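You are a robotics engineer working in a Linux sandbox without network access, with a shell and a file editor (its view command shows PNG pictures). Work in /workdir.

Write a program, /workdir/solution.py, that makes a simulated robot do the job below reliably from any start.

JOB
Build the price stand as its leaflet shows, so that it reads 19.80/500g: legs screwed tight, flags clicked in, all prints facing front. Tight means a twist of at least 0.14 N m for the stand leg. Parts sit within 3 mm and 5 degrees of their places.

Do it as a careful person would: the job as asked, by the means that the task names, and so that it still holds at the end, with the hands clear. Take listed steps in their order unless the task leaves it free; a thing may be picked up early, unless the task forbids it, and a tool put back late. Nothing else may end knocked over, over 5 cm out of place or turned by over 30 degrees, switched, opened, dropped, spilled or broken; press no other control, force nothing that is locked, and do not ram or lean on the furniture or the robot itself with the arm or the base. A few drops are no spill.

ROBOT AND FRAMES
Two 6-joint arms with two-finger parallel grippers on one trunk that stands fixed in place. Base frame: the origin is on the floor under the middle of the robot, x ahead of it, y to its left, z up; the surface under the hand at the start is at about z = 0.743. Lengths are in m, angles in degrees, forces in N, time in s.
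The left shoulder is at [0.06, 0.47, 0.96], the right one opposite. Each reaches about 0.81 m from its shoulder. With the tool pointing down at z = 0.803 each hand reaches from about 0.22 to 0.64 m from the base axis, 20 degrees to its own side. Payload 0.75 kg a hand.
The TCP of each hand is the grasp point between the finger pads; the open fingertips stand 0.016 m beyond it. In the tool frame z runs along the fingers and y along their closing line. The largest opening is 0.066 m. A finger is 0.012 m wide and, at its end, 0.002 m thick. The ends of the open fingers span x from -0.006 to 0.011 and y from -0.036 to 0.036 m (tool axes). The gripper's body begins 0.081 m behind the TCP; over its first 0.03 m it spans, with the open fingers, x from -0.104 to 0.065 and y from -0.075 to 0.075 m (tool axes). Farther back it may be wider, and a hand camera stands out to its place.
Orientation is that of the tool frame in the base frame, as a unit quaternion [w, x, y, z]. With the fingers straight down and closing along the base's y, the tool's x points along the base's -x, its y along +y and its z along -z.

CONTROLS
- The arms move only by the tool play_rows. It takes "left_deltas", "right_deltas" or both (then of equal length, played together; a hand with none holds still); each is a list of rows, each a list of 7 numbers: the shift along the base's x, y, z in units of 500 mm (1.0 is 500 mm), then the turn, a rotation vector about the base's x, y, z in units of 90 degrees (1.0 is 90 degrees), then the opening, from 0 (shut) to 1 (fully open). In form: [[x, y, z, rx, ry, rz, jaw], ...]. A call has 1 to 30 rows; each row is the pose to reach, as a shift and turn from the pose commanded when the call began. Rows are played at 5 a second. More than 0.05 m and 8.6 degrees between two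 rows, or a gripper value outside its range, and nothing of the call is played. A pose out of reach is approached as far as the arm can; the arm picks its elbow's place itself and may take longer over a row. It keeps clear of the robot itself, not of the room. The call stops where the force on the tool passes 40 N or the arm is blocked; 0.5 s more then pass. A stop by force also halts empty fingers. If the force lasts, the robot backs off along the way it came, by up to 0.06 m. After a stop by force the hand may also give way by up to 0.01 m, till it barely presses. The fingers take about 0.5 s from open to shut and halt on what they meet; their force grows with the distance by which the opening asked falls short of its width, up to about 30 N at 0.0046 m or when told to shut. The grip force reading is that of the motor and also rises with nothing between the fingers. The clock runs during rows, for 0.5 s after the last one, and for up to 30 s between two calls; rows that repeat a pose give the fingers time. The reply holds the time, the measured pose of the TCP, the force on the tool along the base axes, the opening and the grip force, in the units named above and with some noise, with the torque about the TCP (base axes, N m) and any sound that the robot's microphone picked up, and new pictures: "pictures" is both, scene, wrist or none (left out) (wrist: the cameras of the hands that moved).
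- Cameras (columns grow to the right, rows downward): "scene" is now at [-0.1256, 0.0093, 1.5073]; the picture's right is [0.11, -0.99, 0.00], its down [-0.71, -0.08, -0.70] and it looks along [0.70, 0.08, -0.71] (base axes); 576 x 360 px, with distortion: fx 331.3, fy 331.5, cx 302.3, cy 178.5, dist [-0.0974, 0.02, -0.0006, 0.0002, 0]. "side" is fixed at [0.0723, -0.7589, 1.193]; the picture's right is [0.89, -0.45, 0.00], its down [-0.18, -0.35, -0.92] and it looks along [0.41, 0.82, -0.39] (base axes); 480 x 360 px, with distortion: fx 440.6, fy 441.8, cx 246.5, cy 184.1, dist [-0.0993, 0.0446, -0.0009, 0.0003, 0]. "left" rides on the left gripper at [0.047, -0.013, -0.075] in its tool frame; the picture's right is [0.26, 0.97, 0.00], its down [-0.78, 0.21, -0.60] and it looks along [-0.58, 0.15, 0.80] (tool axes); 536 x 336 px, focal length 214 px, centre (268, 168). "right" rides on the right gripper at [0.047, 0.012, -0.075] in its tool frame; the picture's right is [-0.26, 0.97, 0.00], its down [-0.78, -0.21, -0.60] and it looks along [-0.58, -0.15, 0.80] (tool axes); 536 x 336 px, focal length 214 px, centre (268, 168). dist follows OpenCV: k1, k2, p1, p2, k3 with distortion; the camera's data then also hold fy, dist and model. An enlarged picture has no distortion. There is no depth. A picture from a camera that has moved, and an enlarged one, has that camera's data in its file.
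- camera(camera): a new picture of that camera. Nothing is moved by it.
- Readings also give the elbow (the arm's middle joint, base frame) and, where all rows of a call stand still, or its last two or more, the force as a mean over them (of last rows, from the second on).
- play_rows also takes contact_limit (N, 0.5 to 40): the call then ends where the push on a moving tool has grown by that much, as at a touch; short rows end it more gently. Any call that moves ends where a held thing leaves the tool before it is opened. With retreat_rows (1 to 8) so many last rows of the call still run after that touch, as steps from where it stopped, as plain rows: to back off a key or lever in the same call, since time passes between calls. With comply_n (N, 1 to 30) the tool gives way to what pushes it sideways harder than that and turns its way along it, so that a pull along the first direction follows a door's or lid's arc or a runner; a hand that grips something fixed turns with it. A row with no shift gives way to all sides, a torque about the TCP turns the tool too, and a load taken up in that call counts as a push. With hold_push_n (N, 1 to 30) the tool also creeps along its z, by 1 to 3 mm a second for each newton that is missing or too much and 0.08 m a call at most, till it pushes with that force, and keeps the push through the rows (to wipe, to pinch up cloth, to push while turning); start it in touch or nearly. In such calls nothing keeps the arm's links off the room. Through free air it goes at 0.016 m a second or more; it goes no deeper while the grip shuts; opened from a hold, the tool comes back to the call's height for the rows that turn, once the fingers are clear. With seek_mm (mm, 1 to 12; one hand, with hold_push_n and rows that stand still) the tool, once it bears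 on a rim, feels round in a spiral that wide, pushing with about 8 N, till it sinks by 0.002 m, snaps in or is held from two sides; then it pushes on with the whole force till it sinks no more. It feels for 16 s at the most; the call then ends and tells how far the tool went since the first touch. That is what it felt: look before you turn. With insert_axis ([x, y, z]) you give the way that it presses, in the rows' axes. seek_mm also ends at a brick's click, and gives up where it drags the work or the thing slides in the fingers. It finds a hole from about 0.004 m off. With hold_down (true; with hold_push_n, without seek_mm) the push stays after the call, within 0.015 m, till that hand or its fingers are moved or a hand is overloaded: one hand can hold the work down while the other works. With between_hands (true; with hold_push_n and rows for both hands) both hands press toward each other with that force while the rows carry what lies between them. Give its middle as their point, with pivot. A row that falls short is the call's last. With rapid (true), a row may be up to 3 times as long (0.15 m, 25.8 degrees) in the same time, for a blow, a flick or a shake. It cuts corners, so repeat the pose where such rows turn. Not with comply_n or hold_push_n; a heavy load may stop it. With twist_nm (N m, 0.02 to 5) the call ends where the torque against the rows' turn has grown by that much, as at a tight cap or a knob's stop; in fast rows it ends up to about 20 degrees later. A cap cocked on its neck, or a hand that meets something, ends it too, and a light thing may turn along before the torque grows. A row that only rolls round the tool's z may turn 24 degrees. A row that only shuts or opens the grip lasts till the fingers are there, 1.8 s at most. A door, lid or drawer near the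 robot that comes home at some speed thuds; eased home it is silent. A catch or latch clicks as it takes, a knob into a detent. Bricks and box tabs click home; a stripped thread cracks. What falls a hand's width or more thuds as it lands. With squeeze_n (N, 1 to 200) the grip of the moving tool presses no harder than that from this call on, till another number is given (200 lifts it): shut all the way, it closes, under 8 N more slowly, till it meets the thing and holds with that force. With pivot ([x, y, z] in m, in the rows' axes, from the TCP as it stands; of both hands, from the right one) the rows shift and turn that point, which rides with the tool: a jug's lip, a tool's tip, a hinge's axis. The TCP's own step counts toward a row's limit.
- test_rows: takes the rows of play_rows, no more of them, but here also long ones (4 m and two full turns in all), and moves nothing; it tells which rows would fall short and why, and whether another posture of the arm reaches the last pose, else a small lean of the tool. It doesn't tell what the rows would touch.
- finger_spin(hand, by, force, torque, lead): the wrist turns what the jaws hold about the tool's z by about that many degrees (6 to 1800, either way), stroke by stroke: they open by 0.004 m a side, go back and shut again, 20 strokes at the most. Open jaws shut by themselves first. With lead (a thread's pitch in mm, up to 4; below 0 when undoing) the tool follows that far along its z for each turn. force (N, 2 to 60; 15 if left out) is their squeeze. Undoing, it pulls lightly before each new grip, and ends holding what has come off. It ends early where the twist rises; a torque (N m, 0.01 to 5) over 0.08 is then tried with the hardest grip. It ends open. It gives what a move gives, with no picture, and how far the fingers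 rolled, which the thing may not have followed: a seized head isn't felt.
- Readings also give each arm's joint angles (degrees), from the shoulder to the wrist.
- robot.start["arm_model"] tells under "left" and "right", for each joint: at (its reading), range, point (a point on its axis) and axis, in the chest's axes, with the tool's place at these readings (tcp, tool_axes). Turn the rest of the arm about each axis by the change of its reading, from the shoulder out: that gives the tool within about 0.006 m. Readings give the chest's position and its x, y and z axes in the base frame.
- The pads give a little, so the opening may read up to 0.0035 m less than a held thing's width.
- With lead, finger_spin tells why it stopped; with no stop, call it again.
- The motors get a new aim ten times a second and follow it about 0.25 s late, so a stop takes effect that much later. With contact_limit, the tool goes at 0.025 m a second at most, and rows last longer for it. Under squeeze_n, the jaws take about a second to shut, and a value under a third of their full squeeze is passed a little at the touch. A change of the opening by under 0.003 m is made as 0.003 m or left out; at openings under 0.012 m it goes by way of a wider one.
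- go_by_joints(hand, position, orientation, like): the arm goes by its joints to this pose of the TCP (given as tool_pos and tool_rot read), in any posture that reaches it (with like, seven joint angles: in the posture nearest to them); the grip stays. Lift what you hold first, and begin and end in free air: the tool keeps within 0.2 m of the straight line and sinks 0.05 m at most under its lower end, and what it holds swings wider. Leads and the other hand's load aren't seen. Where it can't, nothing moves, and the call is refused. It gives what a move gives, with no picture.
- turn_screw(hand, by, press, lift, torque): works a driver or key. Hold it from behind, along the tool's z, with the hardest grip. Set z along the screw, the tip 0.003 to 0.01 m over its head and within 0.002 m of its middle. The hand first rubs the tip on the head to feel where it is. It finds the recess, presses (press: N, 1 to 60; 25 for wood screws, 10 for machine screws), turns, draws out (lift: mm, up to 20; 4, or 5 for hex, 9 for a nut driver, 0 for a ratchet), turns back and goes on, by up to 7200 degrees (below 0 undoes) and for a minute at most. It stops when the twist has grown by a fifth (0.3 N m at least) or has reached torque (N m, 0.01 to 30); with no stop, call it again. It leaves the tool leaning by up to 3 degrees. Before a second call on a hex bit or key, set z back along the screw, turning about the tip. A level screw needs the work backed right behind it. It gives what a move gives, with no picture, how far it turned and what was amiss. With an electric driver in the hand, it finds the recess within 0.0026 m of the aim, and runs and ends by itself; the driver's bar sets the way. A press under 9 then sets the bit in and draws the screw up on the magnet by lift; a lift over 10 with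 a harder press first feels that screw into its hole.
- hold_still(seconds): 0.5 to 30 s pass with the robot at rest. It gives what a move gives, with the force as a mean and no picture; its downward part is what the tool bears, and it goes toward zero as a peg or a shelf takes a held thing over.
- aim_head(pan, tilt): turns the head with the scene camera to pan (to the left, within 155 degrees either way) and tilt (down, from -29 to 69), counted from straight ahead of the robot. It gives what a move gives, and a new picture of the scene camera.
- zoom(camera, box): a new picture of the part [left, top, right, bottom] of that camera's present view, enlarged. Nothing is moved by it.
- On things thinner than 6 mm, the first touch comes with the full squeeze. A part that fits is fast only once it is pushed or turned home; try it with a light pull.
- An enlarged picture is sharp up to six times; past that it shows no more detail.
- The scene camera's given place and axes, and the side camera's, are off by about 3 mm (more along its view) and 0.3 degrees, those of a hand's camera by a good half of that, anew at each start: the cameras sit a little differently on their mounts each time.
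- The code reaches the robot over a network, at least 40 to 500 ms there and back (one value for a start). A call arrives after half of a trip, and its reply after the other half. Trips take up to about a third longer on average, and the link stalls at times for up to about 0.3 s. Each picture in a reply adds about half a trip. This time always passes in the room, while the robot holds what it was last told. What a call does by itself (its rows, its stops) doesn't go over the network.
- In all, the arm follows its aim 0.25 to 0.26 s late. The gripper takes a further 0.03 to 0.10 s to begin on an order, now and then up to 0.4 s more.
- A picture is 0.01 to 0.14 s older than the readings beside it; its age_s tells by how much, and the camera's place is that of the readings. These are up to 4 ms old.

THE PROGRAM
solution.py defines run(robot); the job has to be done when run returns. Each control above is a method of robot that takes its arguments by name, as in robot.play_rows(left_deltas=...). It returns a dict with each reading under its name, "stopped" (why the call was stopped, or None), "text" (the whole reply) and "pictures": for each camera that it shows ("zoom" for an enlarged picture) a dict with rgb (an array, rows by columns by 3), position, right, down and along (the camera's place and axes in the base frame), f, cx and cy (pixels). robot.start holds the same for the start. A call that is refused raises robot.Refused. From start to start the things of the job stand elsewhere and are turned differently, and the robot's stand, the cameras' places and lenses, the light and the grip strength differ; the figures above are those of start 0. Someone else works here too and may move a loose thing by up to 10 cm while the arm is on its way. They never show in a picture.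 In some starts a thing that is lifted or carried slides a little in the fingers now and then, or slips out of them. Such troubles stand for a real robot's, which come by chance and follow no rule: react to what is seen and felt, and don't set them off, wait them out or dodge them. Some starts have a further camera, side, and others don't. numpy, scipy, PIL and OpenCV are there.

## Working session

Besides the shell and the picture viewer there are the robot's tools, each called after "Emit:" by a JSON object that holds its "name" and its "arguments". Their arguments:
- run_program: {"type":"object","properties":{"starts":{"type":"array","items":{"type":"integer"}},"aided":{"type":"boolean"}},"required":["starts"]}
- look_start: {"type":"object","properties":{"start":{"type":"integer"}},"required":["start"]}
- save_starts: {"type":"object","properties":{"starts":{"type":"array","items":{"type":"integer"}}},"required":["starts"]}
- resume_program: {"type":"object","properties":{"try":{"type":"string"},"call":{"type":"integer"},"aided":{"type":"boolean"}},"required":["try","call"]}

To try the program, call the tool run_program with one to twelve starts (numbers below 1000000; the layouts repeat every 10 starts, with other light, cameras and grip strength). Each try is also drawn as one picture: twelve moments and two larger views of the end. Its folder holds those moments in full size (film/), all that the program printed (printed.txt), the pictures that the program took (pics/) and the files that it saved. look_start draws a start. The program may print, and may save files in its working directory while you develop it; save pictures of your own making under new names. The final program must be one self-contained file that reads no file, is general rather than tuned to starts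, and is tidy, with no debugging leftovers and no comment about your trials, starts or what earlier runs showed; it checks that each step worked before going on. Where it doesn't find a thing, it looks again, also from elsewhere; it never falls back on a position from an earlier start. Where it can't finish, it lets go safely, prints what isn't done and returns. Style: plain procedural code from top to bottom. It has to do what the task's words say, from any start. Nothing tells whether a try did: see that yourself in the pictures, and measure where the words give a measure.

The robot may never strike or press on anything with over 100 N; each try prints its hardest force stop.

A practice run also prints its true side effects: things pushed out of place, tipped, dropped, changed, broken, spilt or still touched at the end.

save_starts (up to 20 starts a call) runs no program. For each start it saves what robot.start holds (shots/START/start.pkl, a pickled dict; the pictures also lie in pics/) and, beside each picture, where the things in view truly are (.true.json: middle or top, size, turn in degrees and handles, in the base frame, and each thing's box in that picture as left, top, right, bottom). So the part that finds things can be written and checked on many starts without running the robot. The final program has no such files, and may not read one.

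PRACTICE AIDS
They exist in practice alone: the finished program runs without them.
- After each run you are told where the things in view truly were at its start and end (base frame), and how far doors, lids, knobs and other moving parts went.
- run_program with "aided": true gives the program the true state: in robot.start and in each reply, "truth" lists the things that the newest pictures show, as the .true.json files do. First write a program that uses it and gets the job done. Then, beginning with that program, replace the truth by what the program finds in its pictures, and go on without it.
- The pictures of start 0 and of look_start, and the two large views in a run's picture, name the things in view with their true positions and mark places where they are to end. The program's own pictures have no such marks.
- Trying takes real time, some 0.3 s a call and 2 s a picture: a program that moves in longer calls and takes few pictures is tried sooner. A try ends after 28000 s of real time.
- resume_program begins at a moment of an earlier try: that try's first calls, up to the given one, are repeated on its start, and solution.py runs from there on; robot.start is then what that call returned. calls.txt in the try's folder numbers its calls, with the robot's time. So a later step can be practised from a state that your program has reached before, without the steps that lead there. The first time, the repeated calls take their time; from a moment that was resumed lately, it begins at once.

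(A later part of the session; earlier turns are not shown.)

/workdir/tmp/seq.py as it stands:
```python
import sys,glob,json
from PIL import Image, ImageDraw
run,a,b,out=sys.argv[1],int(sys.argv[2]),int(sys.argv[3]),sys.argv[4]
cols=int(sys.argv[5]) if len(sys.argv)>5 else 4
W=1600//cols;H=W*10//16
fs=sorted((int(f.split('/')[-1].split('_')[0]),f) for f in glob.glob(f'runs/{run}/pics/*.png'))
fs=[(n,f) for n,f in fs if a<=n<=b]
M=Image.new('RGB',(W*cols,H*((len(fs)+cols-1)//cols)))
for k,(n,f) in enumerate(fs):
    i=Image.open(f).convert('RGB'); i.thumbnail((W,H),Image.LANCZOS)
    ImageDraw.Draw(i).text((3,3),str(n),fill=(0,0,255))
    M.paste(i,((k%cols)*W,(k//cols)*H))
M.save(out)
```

```bash
cd /workdir; python3 tmp/seq.py 054_start267 62 82 tmp/s.png 5; cat tmp/d8.py; cat dev.py | head -150
```

```text
"""way_out for tiles standing at various depths under the rail"""
from logic import *
import logic
os.chdir('/workdir/tmp/w'); Bot.start={}
for dy,dx,yaw in ((165,-13,0),(160,-15,0),(155,-15,0),(150,-25,20),(158,-40,90),(172,-25,0),(120,-50,0),(-160,-25,0),(-155,-30,40)):
    a=restore(Bot(),'051_start254/ck_rail.pkl'); state.update(robot=Bot(),reply=dict(clock=0),progress=lambda *a:0); OUT.clear()
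    n=part_for('yuan'); nodes[n]['T']=pose((dx,dy,28))@turn(EZ,yaw*DEG)
    z=part_for('zero'); nodes[z]['T']=pose((60,-60,28))
    s=plan(n,goal_of('yuan'))
    if s: sol.take(n,s,lambda:True)
    print((dx,dy,yaw),bool(s),OUT)
"""dev helpers: truth, drawing"""
import re, sys, json, glob, pickle, time
sys.path.insert(0,'/workdir')
import numpy as np, cv2
import sol
from sol import *
np.set_printoptions(precision=2,suppress=True,linewidth=200)
NAMES={'tile rail':('rail','rail'),'yuan tile':('yuan','tile30'),'number one tile':('one','tile30'),'number nine tile':('nine','tile30'),'point tile':('point','tile16'),
 'number eight tile':('eight','tile30'),'number zero tile':('zero','tile30'),'weight tile':('weight','tile44'),'red name card':('card','card'),'orange star flag':('star','star'),
 'green round flag':('round','round'),'number five tile':('five','tile30'),'number three tile':('three','tile30'),'number seven tile':('seven','tile30'),'stand foot':('foot','foot')}
def truth_things(s):
    seen={}
    for f in glob.glob(f'/workdir/shots/{s%10}/pics/*.true.json')+glob.glob(f'/workdir/shots/{s%10+10}/pics/*.true.json'):
        for t in json.load(open(f))['things']:
            n=t['name']
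            if n=='stand leg': n='leg L' if t['centre'][1]>[x for x in (-0.01,-0.01,0.04,-0.01,0.09,-0.11,-0.01,-0.04,0.09,0.09)][s%10] else 'leg R'
            seen[n]=t
    return seen
def truth_board(s):
    c=truth_things(s)['red name card']['centre']; return np.array([c[0]*1000-140,c[1]*1000,751])
def truth_parts(s):
    """approximate poses in board frame (lying/leaning orientation only approximate)"""
    th=truth_things(s); o=truth_board(s); out={}
    for n,t in th.items():
        if n not in NAMES and not n.startswith('leg'): continue
        name,kind=NAMES.get(n,(n,'leg')); c=np.array(t['centre'])*1000-o
        R=turn(EZ,(t['yaw']+90)*DEG)
        if t['tilt']>5: R=R@turn(EY,t['tilt']*DEG)
        out[name]=(kind,pose(c)@R@pose(-SHAPES[kind]['centre']))
    for name,kind,T in (('foot','foot',pose((-25,0,0))),('seven','tile30',pose((116,225,29))),('three','tile30',pose((-58,225,29))),('five','tile30',pose((-116,-225,29)))):
        out.setdefault(name,(kind,T))
    return out
def save(im,f='/workdir/tmp/a.png'): cv2.imwrite(f,np.ascontiguousarray(im[...,::-1]))
def overlay(view,sc=2,names=None):
    im=cv2.resize((255*(view['rgb']/255.)**0.7).astype(np.uint8),None,fx=sc,fy=sc,interpolation=cv2.INTER_CUBIC)
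    for n in names or parts:
        e=seen_edges(view,printed_shape(n),where(n),solids([n]),most=900)
        if len(e)<3: continue
        px,nr,_=edge_lines(view,e,np.zeros(3)); r,st=nearest_edges(view,px,nr,1.2)
        for p,a in zip(px,r):
            x,y=((p+0.5)*sc).astype(int); im[max(y-1,0):y+1,max(x-1,0):x+1]=(0,255,0) if abs(a)<1.2 else (255,0,255)
    return im
def grid(ims,cols):
    h=max(i.shape[0] for i in ims); w=max(i.shape[1] for i in ims); ims=[np.pad(i,((0,h-i.shape[0]),(0,w-i.shape[1]),(0,0))) for i in ims]
    while len(ims)%cols: ims.append(ims[0]*0)
    return np.vstack([np.hstack(ims[i:i+cols]) for i in range(0,len(ims),cols)])
def six(T): return np.r_[T[:3,3],rotvec(T[:3,:3])/DEG]
def sd(name,other='board',centre=None): return np.sqrt(np.diag(doubt(name,other,middle(name) if centre is None else centre)))/LOOSE
class Fake:
    Refused=ValueError
    def __init__(s,start): s.start=start
def setup_truth(s,start=None,robot=None,spread=1.0):
    start=start or pickle.load(open(f'/workdir/shots/{s}/start.pkl','rb')); begin(robot or Fake(start))
    nodes['base']['T']=pose(-truth_board(s)); loosen('base',np.array([3,3,2,.05*DEG,.05*DEG,.5*DEG]),np.eye(4))
    for n,(k,T) in truth_parts(s).items(): put_part(n,k,T,LOOSE*spread)
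class Rec:
    """records all calls"""
    def __init__(s,robot): s.robot=robot; s.start=robot.start; s.Refused=robot.Refused; s.log=[]; s.n=0
    def __getattr__(s,name):
        def call(**kw):
            s.n+=1
            r=getattr(s.robot,name)(**kw)
            for l in r.get('text','').split('\n'):
                if l and not re.match(r'(left_|right_|clock|chest|head pan|(left|right) joints allow)',l) and name not in('zoom','camera','aim_head'): log('   TEXT',s.n,l[:200])
            return r
        return call
    def dump(s): pickle.dump((s.start,s.log),open('log.pkl','wb'))
VIEWS=[]; SNAP=[True]
def hook_views(out='ov'):
    import os; os.makedirs(out,exist_ok=True); orig=sol.track_all
    def track_all(view,last=None):
        n=state['robot'].n
        if SNAP[0]: pickle.dump((state['cov'].astype(np.float32),nodes,parts,arms,{k:view[k] for k in('f','cx','cy','camera')},last),open('%s/%04d.pkl'%(out,n),'wb'))
        f=orig(view,last)
        names=[k for k in parts if known(k) and k in f and k!='board']
        cv2.imwrite('%s/%04d_%s.jpg'%(out,n,view['camera'].split()[0]),overlay(view,1.5,names or ['board'])[...,::-1],[cv2.IMWRITE_JPEG_QUALITY,88])
        log('  look',n,view['camera'].split()[0],' '.join('%s%s %.2f'%('*'*(k==last),k.replace(' ','_'),x) for k,x in f.items()))
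        return f
    sol.track_all=track_all
def log(*a):
    with open('log.txt','a') as f: print(*a,file=f)
def fmt(x):
    if isinstance(x,np.ndarray) and x.shape==(4,4): return str(six(x).round(1))
    if isinstance(x,dict): return '{%s}'%' '.join('%s=%s'%(k,fmt(v)) for k,v in x.items() if k in('hand','tool','width','cost','final','target','kind','rest','mark'))
    if isinstance(x,(list,tuple)): return '[%s]'%' '.join(map(fmt,x[:4]))
    if isinstance(x,np.ndarray): return str(x.round(2)) if x.size<8 else '..'
    return '%.2f'%x if isinstance(x,float) else str(x)
DEPTH=[0]
def trace(*names):
    for fn in names:
        def wrap(*a,_f=getattr(sol,fn),_n=fn,**k):
            t=time.process_time(); log('#'*(DEPTH[0]+1),state['robot'].n,'t=%.0f'%state['reply']['clock'],_n,*[fmt(x) for x in a if not(isinstance(x,dict) and 'rgb' in x)]); DEPTH[0]+=1
            try: r=_f(*a,**k)
            finally: DEPTH[0]-=1
            if _n not in('lose','adopt'): log('#'*(DEPTH[0]+1),state['robot'].n,_n,'->',fmt(r),'cpu %.0f'%(time.process_time()-t))
            return r
        setattr(sol,fn,wrap)
def hook_moves():
    sol.print=lambda *a: log('>>',state['robot'].n,*map(fmt,a))
    orig=sol.follow
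    def follow(hand,postures,*a,**k):
        r=orig(hand,postures,*a,**k); T=links(hand,postures[-1])[6]; A=links(hand,arms[hand]['q'])[6]; n=arms[hand]['held']; r0=r; r='' if r else 'STOPPED'
        log('  move',state['robot'].n,hand,len(postures),'miss',between(T,A,T[:3,3])[:3].round(1),'open %.1f'%arms[hand]['opening'],(fmt(where(n))+' inhand '+fmt(nodes[n]['T'])) if n in parts else '','trim',arms[hand]['trim'][:3].round(1),r)
        return r0
    sol.follow=follow
def dump_parts():
    for n in parts:
        if n!='board': log('   part',n,nodes[n]['parent'],fmt(nodes[n]['T']),'LOST'*parts[n]['lost'],list(TILES)[ROWS[parts[n]['kind']][parts[n]['prints'][ROWS[parts[n]['kind']]].max(1).argmax()]] if n.startswith('tile') else '')
def progress(item,done):
    log('PROGRESS',item,done,state['reply']['clock']); dump_parts(); checkpoint(item)
def hook_progress(report):
    def after(fn,tag):
        def wrap(*a,_f=getattr(sol,fn)):
            r=_f(*a); t=tag(*a)
            if t: report(t,r)
            return r
        setattr(sol,fn,wrap)
    after('fit',lambda i:'' if i.endswith('leg') else i); after('fit_leg',lambda i:i); after('click_flags',lambda:'click'); after('look_over_stand',lambda:'straight')
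def hook_screw():
    _t,_s=sol.tighten,sol.stroke
    def tighten(*a):
        r=_t(*a); log('>> twist %.2f'%r); return r
    def stroke(h,tools,**k):
        r=_s(h,tools,**k)
        if k: log('>> stroke',state['robot'].n,len(tools),r,'open %.1f'%arms[h]['opening'],[round(nodes[n]['T'][2,3]-12,1) for n in parts if parent_of(n)=='foot' and n!='rail'])
        return r
    sol.tighten,sol.stroke=tighten,stroke
def hooks():
    hook_screw()
    hook_views(); hook_moves(); trace('way_out','survey','lose','adopt','plan','grip','put','let_go','wind','put_back','guard_rail','straighten_card','card_lean','click_flags','set_aside','clear_way','fit')
    orig=sol.travel
    def travel(*a,**k):
        r=orig(*a,**k)
        if not r: log('  TRAVEL FAILED',*map(fmt,a))
        return r
    sol.travel=travel; hook_progress(progress)
def checkpoint(tag):
    st={k:v for k,v in state.items() if k not in('robot','progress')}; n=state['robot'].n
    pickle.dump((st,nodes,parts,arms,n),open('ck_%s.pkl'%tag.replace(' ',''),'wb')); log('CHECKPOINT',tag,n)
def restore(robot,f):
    st,no,pa,ar,n=pickle.load(open('/workdir/runs/'+f,'rb')); rec=Rec(robot); rec.n=n
    for a,b in ((state,st),(nodes,no),(parts,pa),(arms,ar)): a.clear(); a.update(b)
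    state.setdefault('daring',False); state['robot']=rec; state['progress']=progress; return rec
def start_no():
    import os; return int(os.getcwd().split('start')[-1].split('_')[0])

def load_look(run,n):
    """state before look n of a run, and its view"""
    cov,no,pa,ar,v,last=pickle.load(open('/workdir/runs/%s/ov/%04d.pkl'%(run,n),'rb'))
    st=pickle.load(open('/workdir/runs/%s/ck_ready.pkl'%run,'rb'))[0]
```

View /workdir/runs/054_start267/film.png

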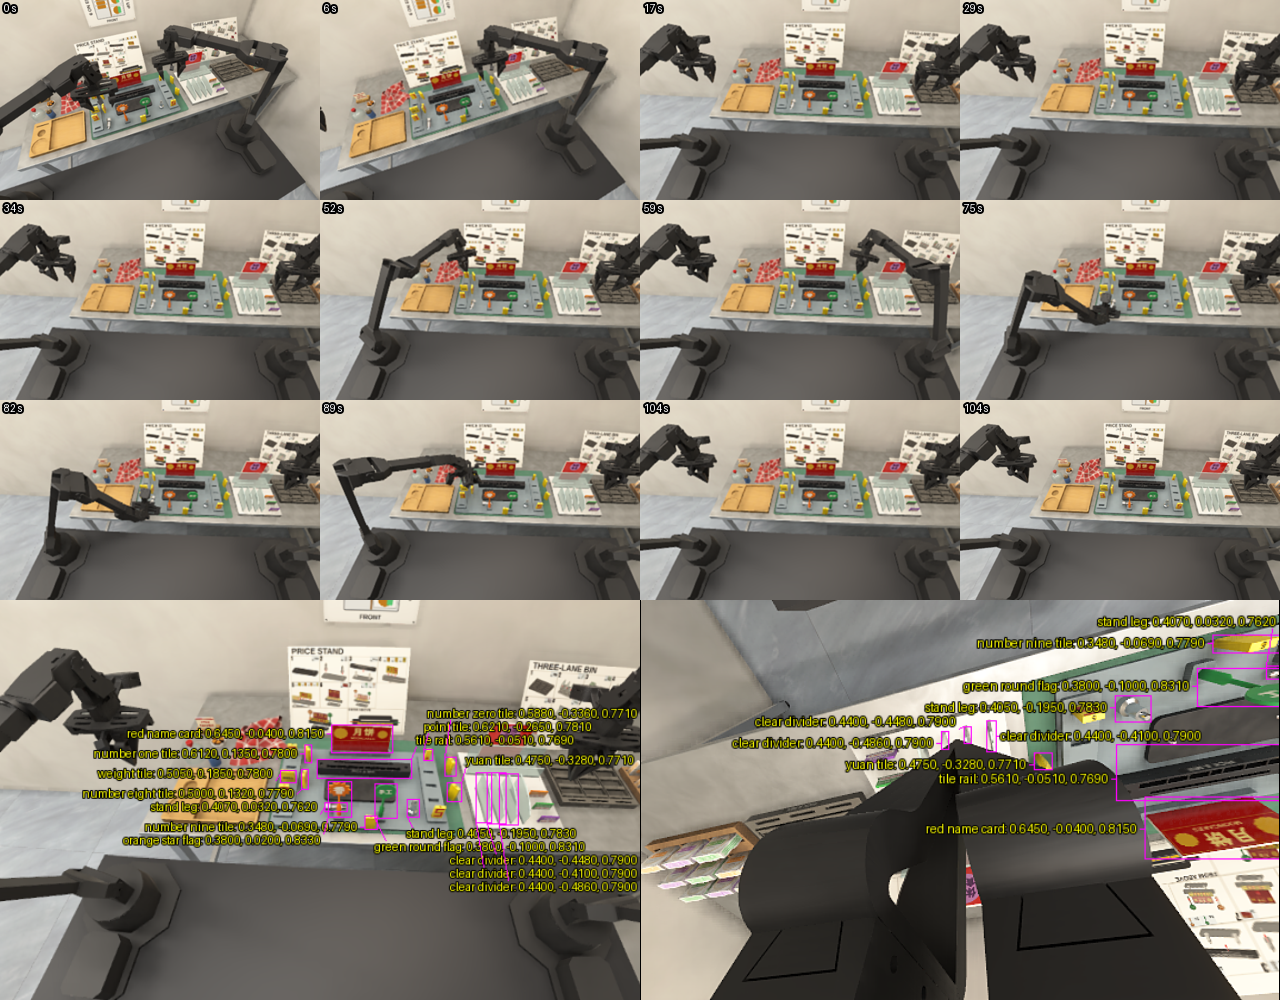

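```bash
cd /workdir; cat src/p1.py
```

```text
"""Builds the price stand of the leaflet so that it reads 19.80/500g.

Lengths are in mm. Poses are 4 x 4 matrices in the frame of the work board: its origin is the
middle of the board's top, x points away from the robot, y to the left and z up.
"""
import cv2
import numpy as np
from scipy.optimize import linear_sum_assignment
from scipy.spatial.transform import Rotation

DEG = np.pi / 180
EX, EY, EZ = np.eye(3)
HANDS = ("left", "right")
OTHER = {"left": "right", "right": "left"}
SIDE = {"left": 1, "right": -1}
rng = np.random.default_rng(0)


# ---------------------------------------------------------------------------- poses

def unit(v):
    return v / np.maximum(np.linalg.norm(v, axis=-1, keepdims=True), 1e-12)


def rot(v):
    v = np.array(v, float)
    return Rotation.from_rotvec(v.reshape(-1, 3)).as_matrix().reshape(v.shape[:-1] + (3, 3))


def rotvec(R):
    return Rotation.from_matrix(R.reshape(-1, 3, 3)).as_rotvec().reshape(R.shape[:-2] + (3,))


def pose(p=(0, 0, 0), R=np.eye(3)):
    p = np.asarray(p, float)
    T = np.zeros(np.broadcast_shapes(p.shape[:-1], R.shape[:-2]) + (4, 4))
    T[..., :3, :3], T[..., :3, 3], T[..., 3, 3] = R, p, 1
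    return T


def turn(axis, angle):
    return pose(R=rot(np.multiply.outer(angle, axis)))


def up(height):
    return pose(np.multiply.outer(height, EZ))


def inv(T):
    R = np.swapaxes(T[..., :3, :3], -1, -2)
    return pose(-(R @ T[..., :3, 3:])[..., 0], R)


def apply(T, points):
    points = np.asarray(points, float)
    shift = T[..., :3, 3] if points.ndim == 1 else T[..., None, :3, 3]
    return points @ np.swapaxes(T[..., :3, :3], -1, -2) + shift


def twist(d, centre=np.zeros(3)):
    """The motion that turns by d[3:] about the centre and shifts by d[:3]."""
    d = np.asarray(d, float)
    return pose(centre + d[..., :3], rot(d[..., 3:])) @ pose(-centre)


def between(A, B, centre):
    """The shift of the centre and the turn that take pose A to pose B."""
    M = B @ inv(A)
    return np.concatenate([apply(M, centre) - centre, rotvec(M[..., :3, :3])], -1)


def adjoint(T):
    R = T[:3, :3]
    return np.block([[R, np.cross(T[:3, 3], R.T).T], [np.zeros((3, 3)), R]])


def angle(R):
    return np.arccos(np.clip((np.trace(R[..., :3, :3], axis1=-2, axis2=-1) - 1) / 2, -1, 1))


# ---------------------------------------------------------------------------- shapes
# An edge sample is a row of point, tangent and the normals of the two faces that meet there.
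# A box is (x0, x1, y0, y1, z0, z1). A lathe is (x, y, [(radius, z), ...]) from the bottom up.

def line(a, b, n1, n2):
    a, b = np.array(a, float), np.array(b, float)
    length = np.linalg.norm(b - a)
    count = max(1, round(length - 1.5))
    part = (0.75 + (np.arange(count) + 0.5) / count * (length - 1.5)) / length
    return np.c_[a + part[:, None] * (b - a), np.tile(np.r_[unit(b - a), n1, n2], (count, 1))]


def arc(centre, radius, start, end, n1, n2):
    """Each normal is given by its outward and its upward part."""
    count = max(2, int(radius * (end - start)))
    a = start + (np.arange(count) + 0.5) / count * (end - start)
    out = np.c_[np.cos(a), np.sin(a), 0 * a]
    return np.c_[centre + radius * out, np.cross(EZ, out),
                 n1[0] * out + n1[1] * EZ, n2[0] * out + n2[1] * EZ]


def rim(x0, x1, y0, y1, z, radius=0, face=1, hole=False):
    r, top = radius, face * EZ
    edges = [line((x, y0 + r, z), (x, y1 - r, z), top, top if hole else s * EX)
             for x, s in ((x0, -1), (x1, 1))]
    edges += [line((x0 + r, y, z), (x1 - r, y, z), top, top if hole else s * EY)
              for y, s in ((y0, -1), (y1, 1))]
    corners = ((x1 - r, y1 - r), (x0 + r, y1 - r), (x0 + r, y0 + r), (x1 - r, y0 + r))
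    if radius > 2:
        edges += [arc(c + (z,), r, k * np.pi / 2, (k + 1) * np.pi / 2, (0, face), (1, 0))
                  for k, c in enumerate(corners)]
    return np.vstack(edges)


def block(x0, x1, y0, y1, z0, z1, radius=0):
    edges = [rim(x0, x1, y0, y1, z1, radius), rim(x0, x1, y0, y1, z0, radius, -1)]
    if radius == 0:
        edges += [line((x, y, z0), (x, y, z1), s * EX, t * EY)
                  for x, s in ((x0, -1), (x1, 1)) for y, t in ((y0, -1), (y1, 1))]
    return np.vstack(edges)


def plate(outline, half):
    """The edges of both faces of an upright plate with this outline in y and z."""
    edges = []
    for a, b in zip(outline, np.roll(outline, -1, 0)):
        out = unit(np.array([0, b[1] - a[1], a[0] - b[0]]))
        edges += [line((s * half, *a), (s * half, *b), s * EX, out) for s in (-1, 1)]
    return np.vstack(edges)


def make_shape(edges, boxes, lathes=(), colour=None):
    """Boxes hold the whole part, for collisions; cores lie inside it and hide its own edges."""
    edges, boxes = list(edges), [np.array(b, float) for b in boxes]
    cores = [b + np.tile([0.8, -0.8], 3) for b in boxes]
    for x, y, profile in lathes:
        profile = np.array(profile, float)
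        steps = np.diff(np.r_[[(0, profile[0, 1])], profile, [(0, profile[-1, 1])]], axis=0)
        normals = unit(steps[:, ::-1] * (1, -1))
        for (r, z), n1, n2 in zip(profile, normals, normals[1:]):
            bend = n1[0] * n2[1] - n1[1] * n2[0]
            if bend < 0:
                n1 = n2 = (1, 0)
            if abs(bend) > 0.3:
                edges.append(arc((x, y, z), r, 0, 2 * np.pi, n1, n2))
        for (r0, z0), (r1, z1) in zip(profile, profile[1:]):
            if z1 > z0:
                r, c = max(r0, r1), 0.7 * min(r0, r1)
                boxes.append(np.array([x - r, x + r, y - r, y + r, z0, z1]))
                cores.append(np.array([x - c, x + c, y - c, y + c, z0, z1 - 0.5]))
    boxes = np.array(boxes)
    low, high = boxes[:, ::2].min(0), boxes[:, 1::2].max(0)
    corners = np.array([(x, y, z) for x in (low[0], high[0]) for y in (low[1], high[1])
                        for z in (low[2], high[2])])
    return dict(edges=np.vstack(edges), boxes=boxes, cores=np.array(cores), lathes=lathes,
                colour=colour, corners=corners, centre=(low + high) / 2,
                radius=float(np.linalg.norm(high - low) / 2))


def limbs(lathes, eye):
    """The outlines of turned parts as they are seen from the eye."""
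    edges = [np.zeros((0, 12))]
    for x, y, profile in lathes:
        bearing, distance = np.arctan2(eye[1] - y, eye[0] - x), np.hypot(eye[0] - x, eye[1] - y)
        for (r0, z0), (r1, z1) in zip(profile, profile[1:]):
            if r0 == r1 and distance > 2 * r0:
                for a in bearing + np.array([-1, 1]) * np.arccos(r0 / distance):
                    out = np.array([np.cos(a), np.sin(a), 0])
                    foot = (x, y, 0) + r0 * out
                    edges.append(line(foot + z0 * EZ, foot + z1 * EZ, unit(eye - foot), out))
    return np.vstack(edges)


MAT_TOP, TABLE_TOP = -8.0, -11.0
FOOT_TOP, STUD_TOP, STUD_Y = 12.0, 24.0, 80.0
LEG_SHOULDER, LEG_TOP = 50.0, 63.0
RAIL_TOP, POCKET_DEPTH, SLOT_DEPTH, PIN_LENGTH = 34.0, 14.2, 14.2, 12.0
POCKET_X, SLOT_X, HOLE_Y = -9.0, 11.0, 136.0
POCKETS = {"yuan": (102, 30), "one": (68, 30), "nine": (34, 30), "point": (7, 16),
           "eight": (-20, 30), "zero": (-54, 30), "weight": (-95, 44)}
RACK_SLOTS = [(x, y) for x in range(-116, 117, 58) for y in (-225, 225)]


def board_shape():
    fixtures = [((-135, 136, y - 29, y + 29, 0, 11.8), 2) for y in (-225.4, 225.4)]
    fixtures += [((-140, -110, y - 15, y + 15, 0, 16), 4) for y in (-60, 60)]
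    fixtures += [((129.5, 150.5, -105, 105, 0, 17.8), 3)]
    edges = [rim(-160, 160, -260, 260, 0, 12), rim(-170, 230, -290, 290, MAT_TOP, 16)]
    edges += [block(*box, radius) for box, radius in fixtures]
    edges += [rim(x - 6, x + 6, y - 16, y + 16, 11.8, hole=True) for x, y in RACK_SLOTS]
    slabs = [(-160, 160, -260, 260, -40, 0), (-170, 230, -290, 290, -40, MAT_TOP)]
    return make_shape(edges, slabs + [box for box, _ in fixtures])


def foot_shape():
    stud = [(4, FOOT_TOP), (4, STUD_TOP - 1), (3, STUD_TOP)]
    return make_shape([block(-42.5, 42.5, -110, 110, 0, 11.4, 15)],
                      [(-42.5, 42.5, -100, 100, 0, FOOT_TOP), (-33, 33, -110, 110, 0, FOOT_TOP)],
                      [(0, y, stud) for y in (-STUD_Y, STUD_Y)], "dark")


def leg_shape():
    profile = [(14, 0), (14, 16), (9, 20), (9, LEG_SHOULDER), (5, LEG_SHOULDER),
               (5, LEG_TOP - 2), (3.5, LEG_TOP)]
    return make_shape([], [], [(0, 0, profile)], "steel")


def rail_shape():
    box = (-19, 19, -150, 150, 0, RAIL_TOP)
    edges = [block(*box, 2), rim(SLOT_X - 3.1, SLOT_X + 3.1, -95.7, 95.7, RAIL_TOP, hole=True)]
    edges += [rim(POCKET_X - 5.7, POCKET_X + 5.7, y - w / 2 - 0.4, y + w / 2 + 0.4, RAIL_TOP,
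                  hole=True) for y, w in POCKETS.values()]
    edges += [arc((0, y, RAIL_TOP), 4.76, 0, 2 * np.pi, (0, 1), (0, 1)) for y in (-HOLE_Y, HOLE_Y)]
    return make_shape(edges, [box], colour="dark")


def tile_shape(width):
    box = (-5, 5, -width / 2, width / 2, -28, 28)
    return make_shape([block(*box)], [box], colour="yellow")


def card_shape():
    """The card with both sides of the thin gold line that runs round its print."""
    box, edges = (-2.5, 2.5, -95, 95, 0, 125), []
    for d in (-0.6, 0.6):
        edges += [line((-2.5, -90, z + d), (-2.5, 90, z + d), -EX, -EX) for z in (63, 122)]
        edges += [line((-2.5, y + d, 65), (-2.5, y + d, 120), -EX, -EX) for y in (-92, 92)]
    return make_shape([block(*box)] + edges, [box], colour="red")


def flag_shape(radii, colour):
    a = np.arange(len(radii)) * 2 * np.pi / len(radii)
    outline = np.c_[np.cos(a), np.sin(a)] * np.array(radii)[:, None] + (0, 112)
    r = max(radii)
    head = [(-2.5, 2.5, -r * w, r * w, 112 - r * h, 112 + r * h)
            for w, h in ((1, 0.45), (0.8, 0.8), (0.45, 1))]
    stem = [(3.5, -PIN_LENGTH), (4.5, 1.5 - PIN_LENGTH), (4.5, 0), (7, 0), (7, 39), (3, 46),
            (3, 112 - r)]
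    shape = make_shape([plate(outline, 2)], head, [(0, 0, stem)], colour)
    shape["cores"][:3] = (-1.2, 1.2, -15, 15, 97, 127)
    rounded = np.abs(shape["edges"][:, 2] - 43) < 10
    return dict(shape, edges=shape["edges"][~rounded])


SHAPES = {
    "board": board_shape(), "foot": foot_shape(), "leg": leg_shape(), "rail": rail_shape(),
    "star": flag_shape([30.7, 23] * 12, "orange"), "round": flag_shape([28] * 40, "green"),
    "card": card_shape(), **{f"tile{width}": tile_shape(width) for width in (16, 30, 44)},
}
# The rest of the workplace: table, leaflets, the tray side, and the bin with its walls and sign.
SURROUNDINGS = np.array([(-215, 600, -900, 900, -80, TABLE_TOP), (420, 600, -900, 900, -40, 900),
                         (255, 600, -275, 900, -40, 330), (250, 600, -900, -510, -40, 330),
                         (-150, 600, 345, 900, -40, 60), (-165, 55, 320, 900, -40, 9),
                         (-150, 160, -900, -322, -40, 7), (-135, 5, -900, -345, -40, 86),
                         (59, 69, -900, -331, -40, 48), (100, 108, -900, -329, -40, 100),
                         (137, 149, -900, -376, -40, 166), (-200, 600, -900, -590, -40, 90)], float)
# The robot's own deck with the margin that the arms keep from it, in the base frame.
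DECK = np.array([(-300, 184, -630, 630, 600, 845)], float)


# ---------------------------------------------------------------------------- the arms

CHAIN = (((0, 0, 0), EZ), ((0, 0, 0), EY), ((59.55, 0, 300), EY), ((0, 0, 300), EZ),
         ((0, 0, 0), EY), ((0, 0, 0), EZ))
HAND_LENGTH, FULL_OPENING = 199.7, 66.0
FINGERTIP = np.array([2.25, 0, 16])
JOINT_RANGE = np.radians([(-170, 170), (-100, 66), (14, 170), (-150, 150), (10, 121), (-170, 170)])


def shoulder(hand):
    return np.array([60, 470 * SIDE[hand], 960.0])


def joint_signs(hand):
    return np.array([-SIDE[hand], 1, 1, -SIDE[hand], 1, -SIDE[hand]])


def links(hand, q):
    """The frames of the six links and of the tool, in the robot's base frame."""
    q = q * joint_signs(hand)
    frames = [pose(shoulder(hand))]
    for j, (shift, axis) in enumerate(CHAIN):
        frames.append(frames[-1] @ pose(shift, rot(np.multiply.outer(q[..., j], axis))))
    return frames[1:] + [frames[-1] @ up(HAND_LENGTH)]


def jacobian(hand, frames):
    axes = np.array([T[:3, :3] @ axis for T, (_, axis) in zip(frames, CHAIN)])
    axes *= joint_signs(hand)[:, None]
    return np.c_[np.cross([T[:3, 3] for T in frames[:6]], axes), axes].T


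def joints_for(hand, T):
    """The joint angles for tool poses in the base frame; nan where the wrist is out of reach."""
    wrist = T[..., :3, 3] - HAND_LENGTH * T[..., :3, 2] - shoulder(hand)
    out, height = np.hypot(wrist[..., 0], wrist[..., 1]), wrist[..., 2]
    upper, crank = np.hypot(59.55, 300), np.arctan2(59.55, 300)
    cosine = (out ** 2 + height ** 2 - upper ** 2 - 300 ** 2) / (600 * upper)
    bend = np.arccos(np.clip(cosine, -1, 1))
    waist = np.arctan2(wrist[..., 1], wrist[..., 0])
    lift = np.arctan2(out, height) - np.arctan2(300 * np.sin(bend), upper + 300 * np.cos(bend))
    M = inv(turn(EZ, waist) @ turn(EY, lift + bend)) @ T
    q = np.stack([waist, lift - crank, bend + crank, np.arctan2(M[..., 1, 2], M[..., 0, 2]),
                  np.arccos(np.clip(M[..., 2, 2], -1, 1)),
                  np.arctan2(M[..., 2, 1], -M[..., 2, 0])], -1)
    return np.where(np.abs(cosine)[..., None] < 1, q * joint_signs(hand), np.nan)


def joint_room(q):
    """How far the joints stay inside their working range; negative if they do not."""
    room = np.minimum(q - JOINT_RANGE[:, 0], JOINT_RANGE[:, 1] - q).min(-1)
    return np.nan_to_num(room, nan=-1)


def joint_torques(hand, frames, forces):
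    """The torques (N m) from forces, each given as the last joint before it, point and force."""
    J = jacobian(hand, frames)
    return sum((np.arange(6) <= last) * (np.r_[force, np.cross(point, force)] @ J)
               for last, point, force in forces) / 1000


def weight_torques(hand, frames):
    top, elbow, wrist = (T[:3, 3] for T in frames[1:4])
    return joint_torques(hand, frames, [(1, (top + elbow) / 2, -7.84 * EZ),
                                        (2, (elbow + wrist) / 2, -7.35 * EZ),
                                        (5, apply(frames[5], (-8, 0, 85)), -7.35 * EZ)])


def finger_balls():
    """Balls (x, y, z, radius) that fill one finger; y counts outward from its grip."""
    levels = (16.3, 0, -31, -47, -75)
    spans = ((-2.5, -8.3, -19.2, -28, -20), (7, 10.7, 17, 26, 20),
             (0.5, 2, 5.3, 6.3, 7.5), (3, 11, 24, 27, 27))
    balls = []
    for z in (14.9, 11.7, 7.5, 2.5, -4, -11, -19, -28, -38, -50, -64):
        x0, x1, y0, y1 = (np.interp(-z, np.negative(levels), span) for span in spans)
        r = (y1 - y0) / 2
        for x in np.linspace(x0 + r, x1 - r, int((x1 - x0) / (2.2 * r)) + 1):
            balls.append((x, y0 + r, z, r))
    return np.array(balls)


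FINGER_BALLS = finger_balls()
PALM_BALLS = np.array([(x, y, -85.5, 15) for x in (-8, 5) for y in np.linspace(-63, 63, 8)]
                      + [(x, y, z, 15) for x, z in ((-97, -111), (-78, -119)) for y in (-11, 11)]
                      + [(-28, 0, -92, 16), (-15, 0, -115, 32), (-53, 0, -125, 20),
                         (0, 0, -150, 37), (0, 0, -195, 42)], float)


def hand_balls(hand, opening):
    finger = FINGER_BALLS + (0, opening / 2, 0, 0)
    camera = [(52, -12 * SIDE[hand], -81, 19), (30, -6 * SIDE[hand], -86, 12)]
    return np.vstack([finger, finger * (1, -1, 1, 1), PALM_BALLS, camera])


def arm_balls(frames, balls):
    """The middles and radii of the balls on the tool and of those along the arm."""
    top, elbow, wrist = (T[..., None, :3, 3] for T in frames[1:4])
    along = np.linspace(0, 1, 7)[:-1, None]
    middles = [apply(frames[6], balls[:, :3]), elbow + along * (wrist - elbow),
               top + along * (elbow - top)]
    return np.concatenate(middles, -2), np.r_[balls[:, 3], [48] * 6, [55] * 6]
```

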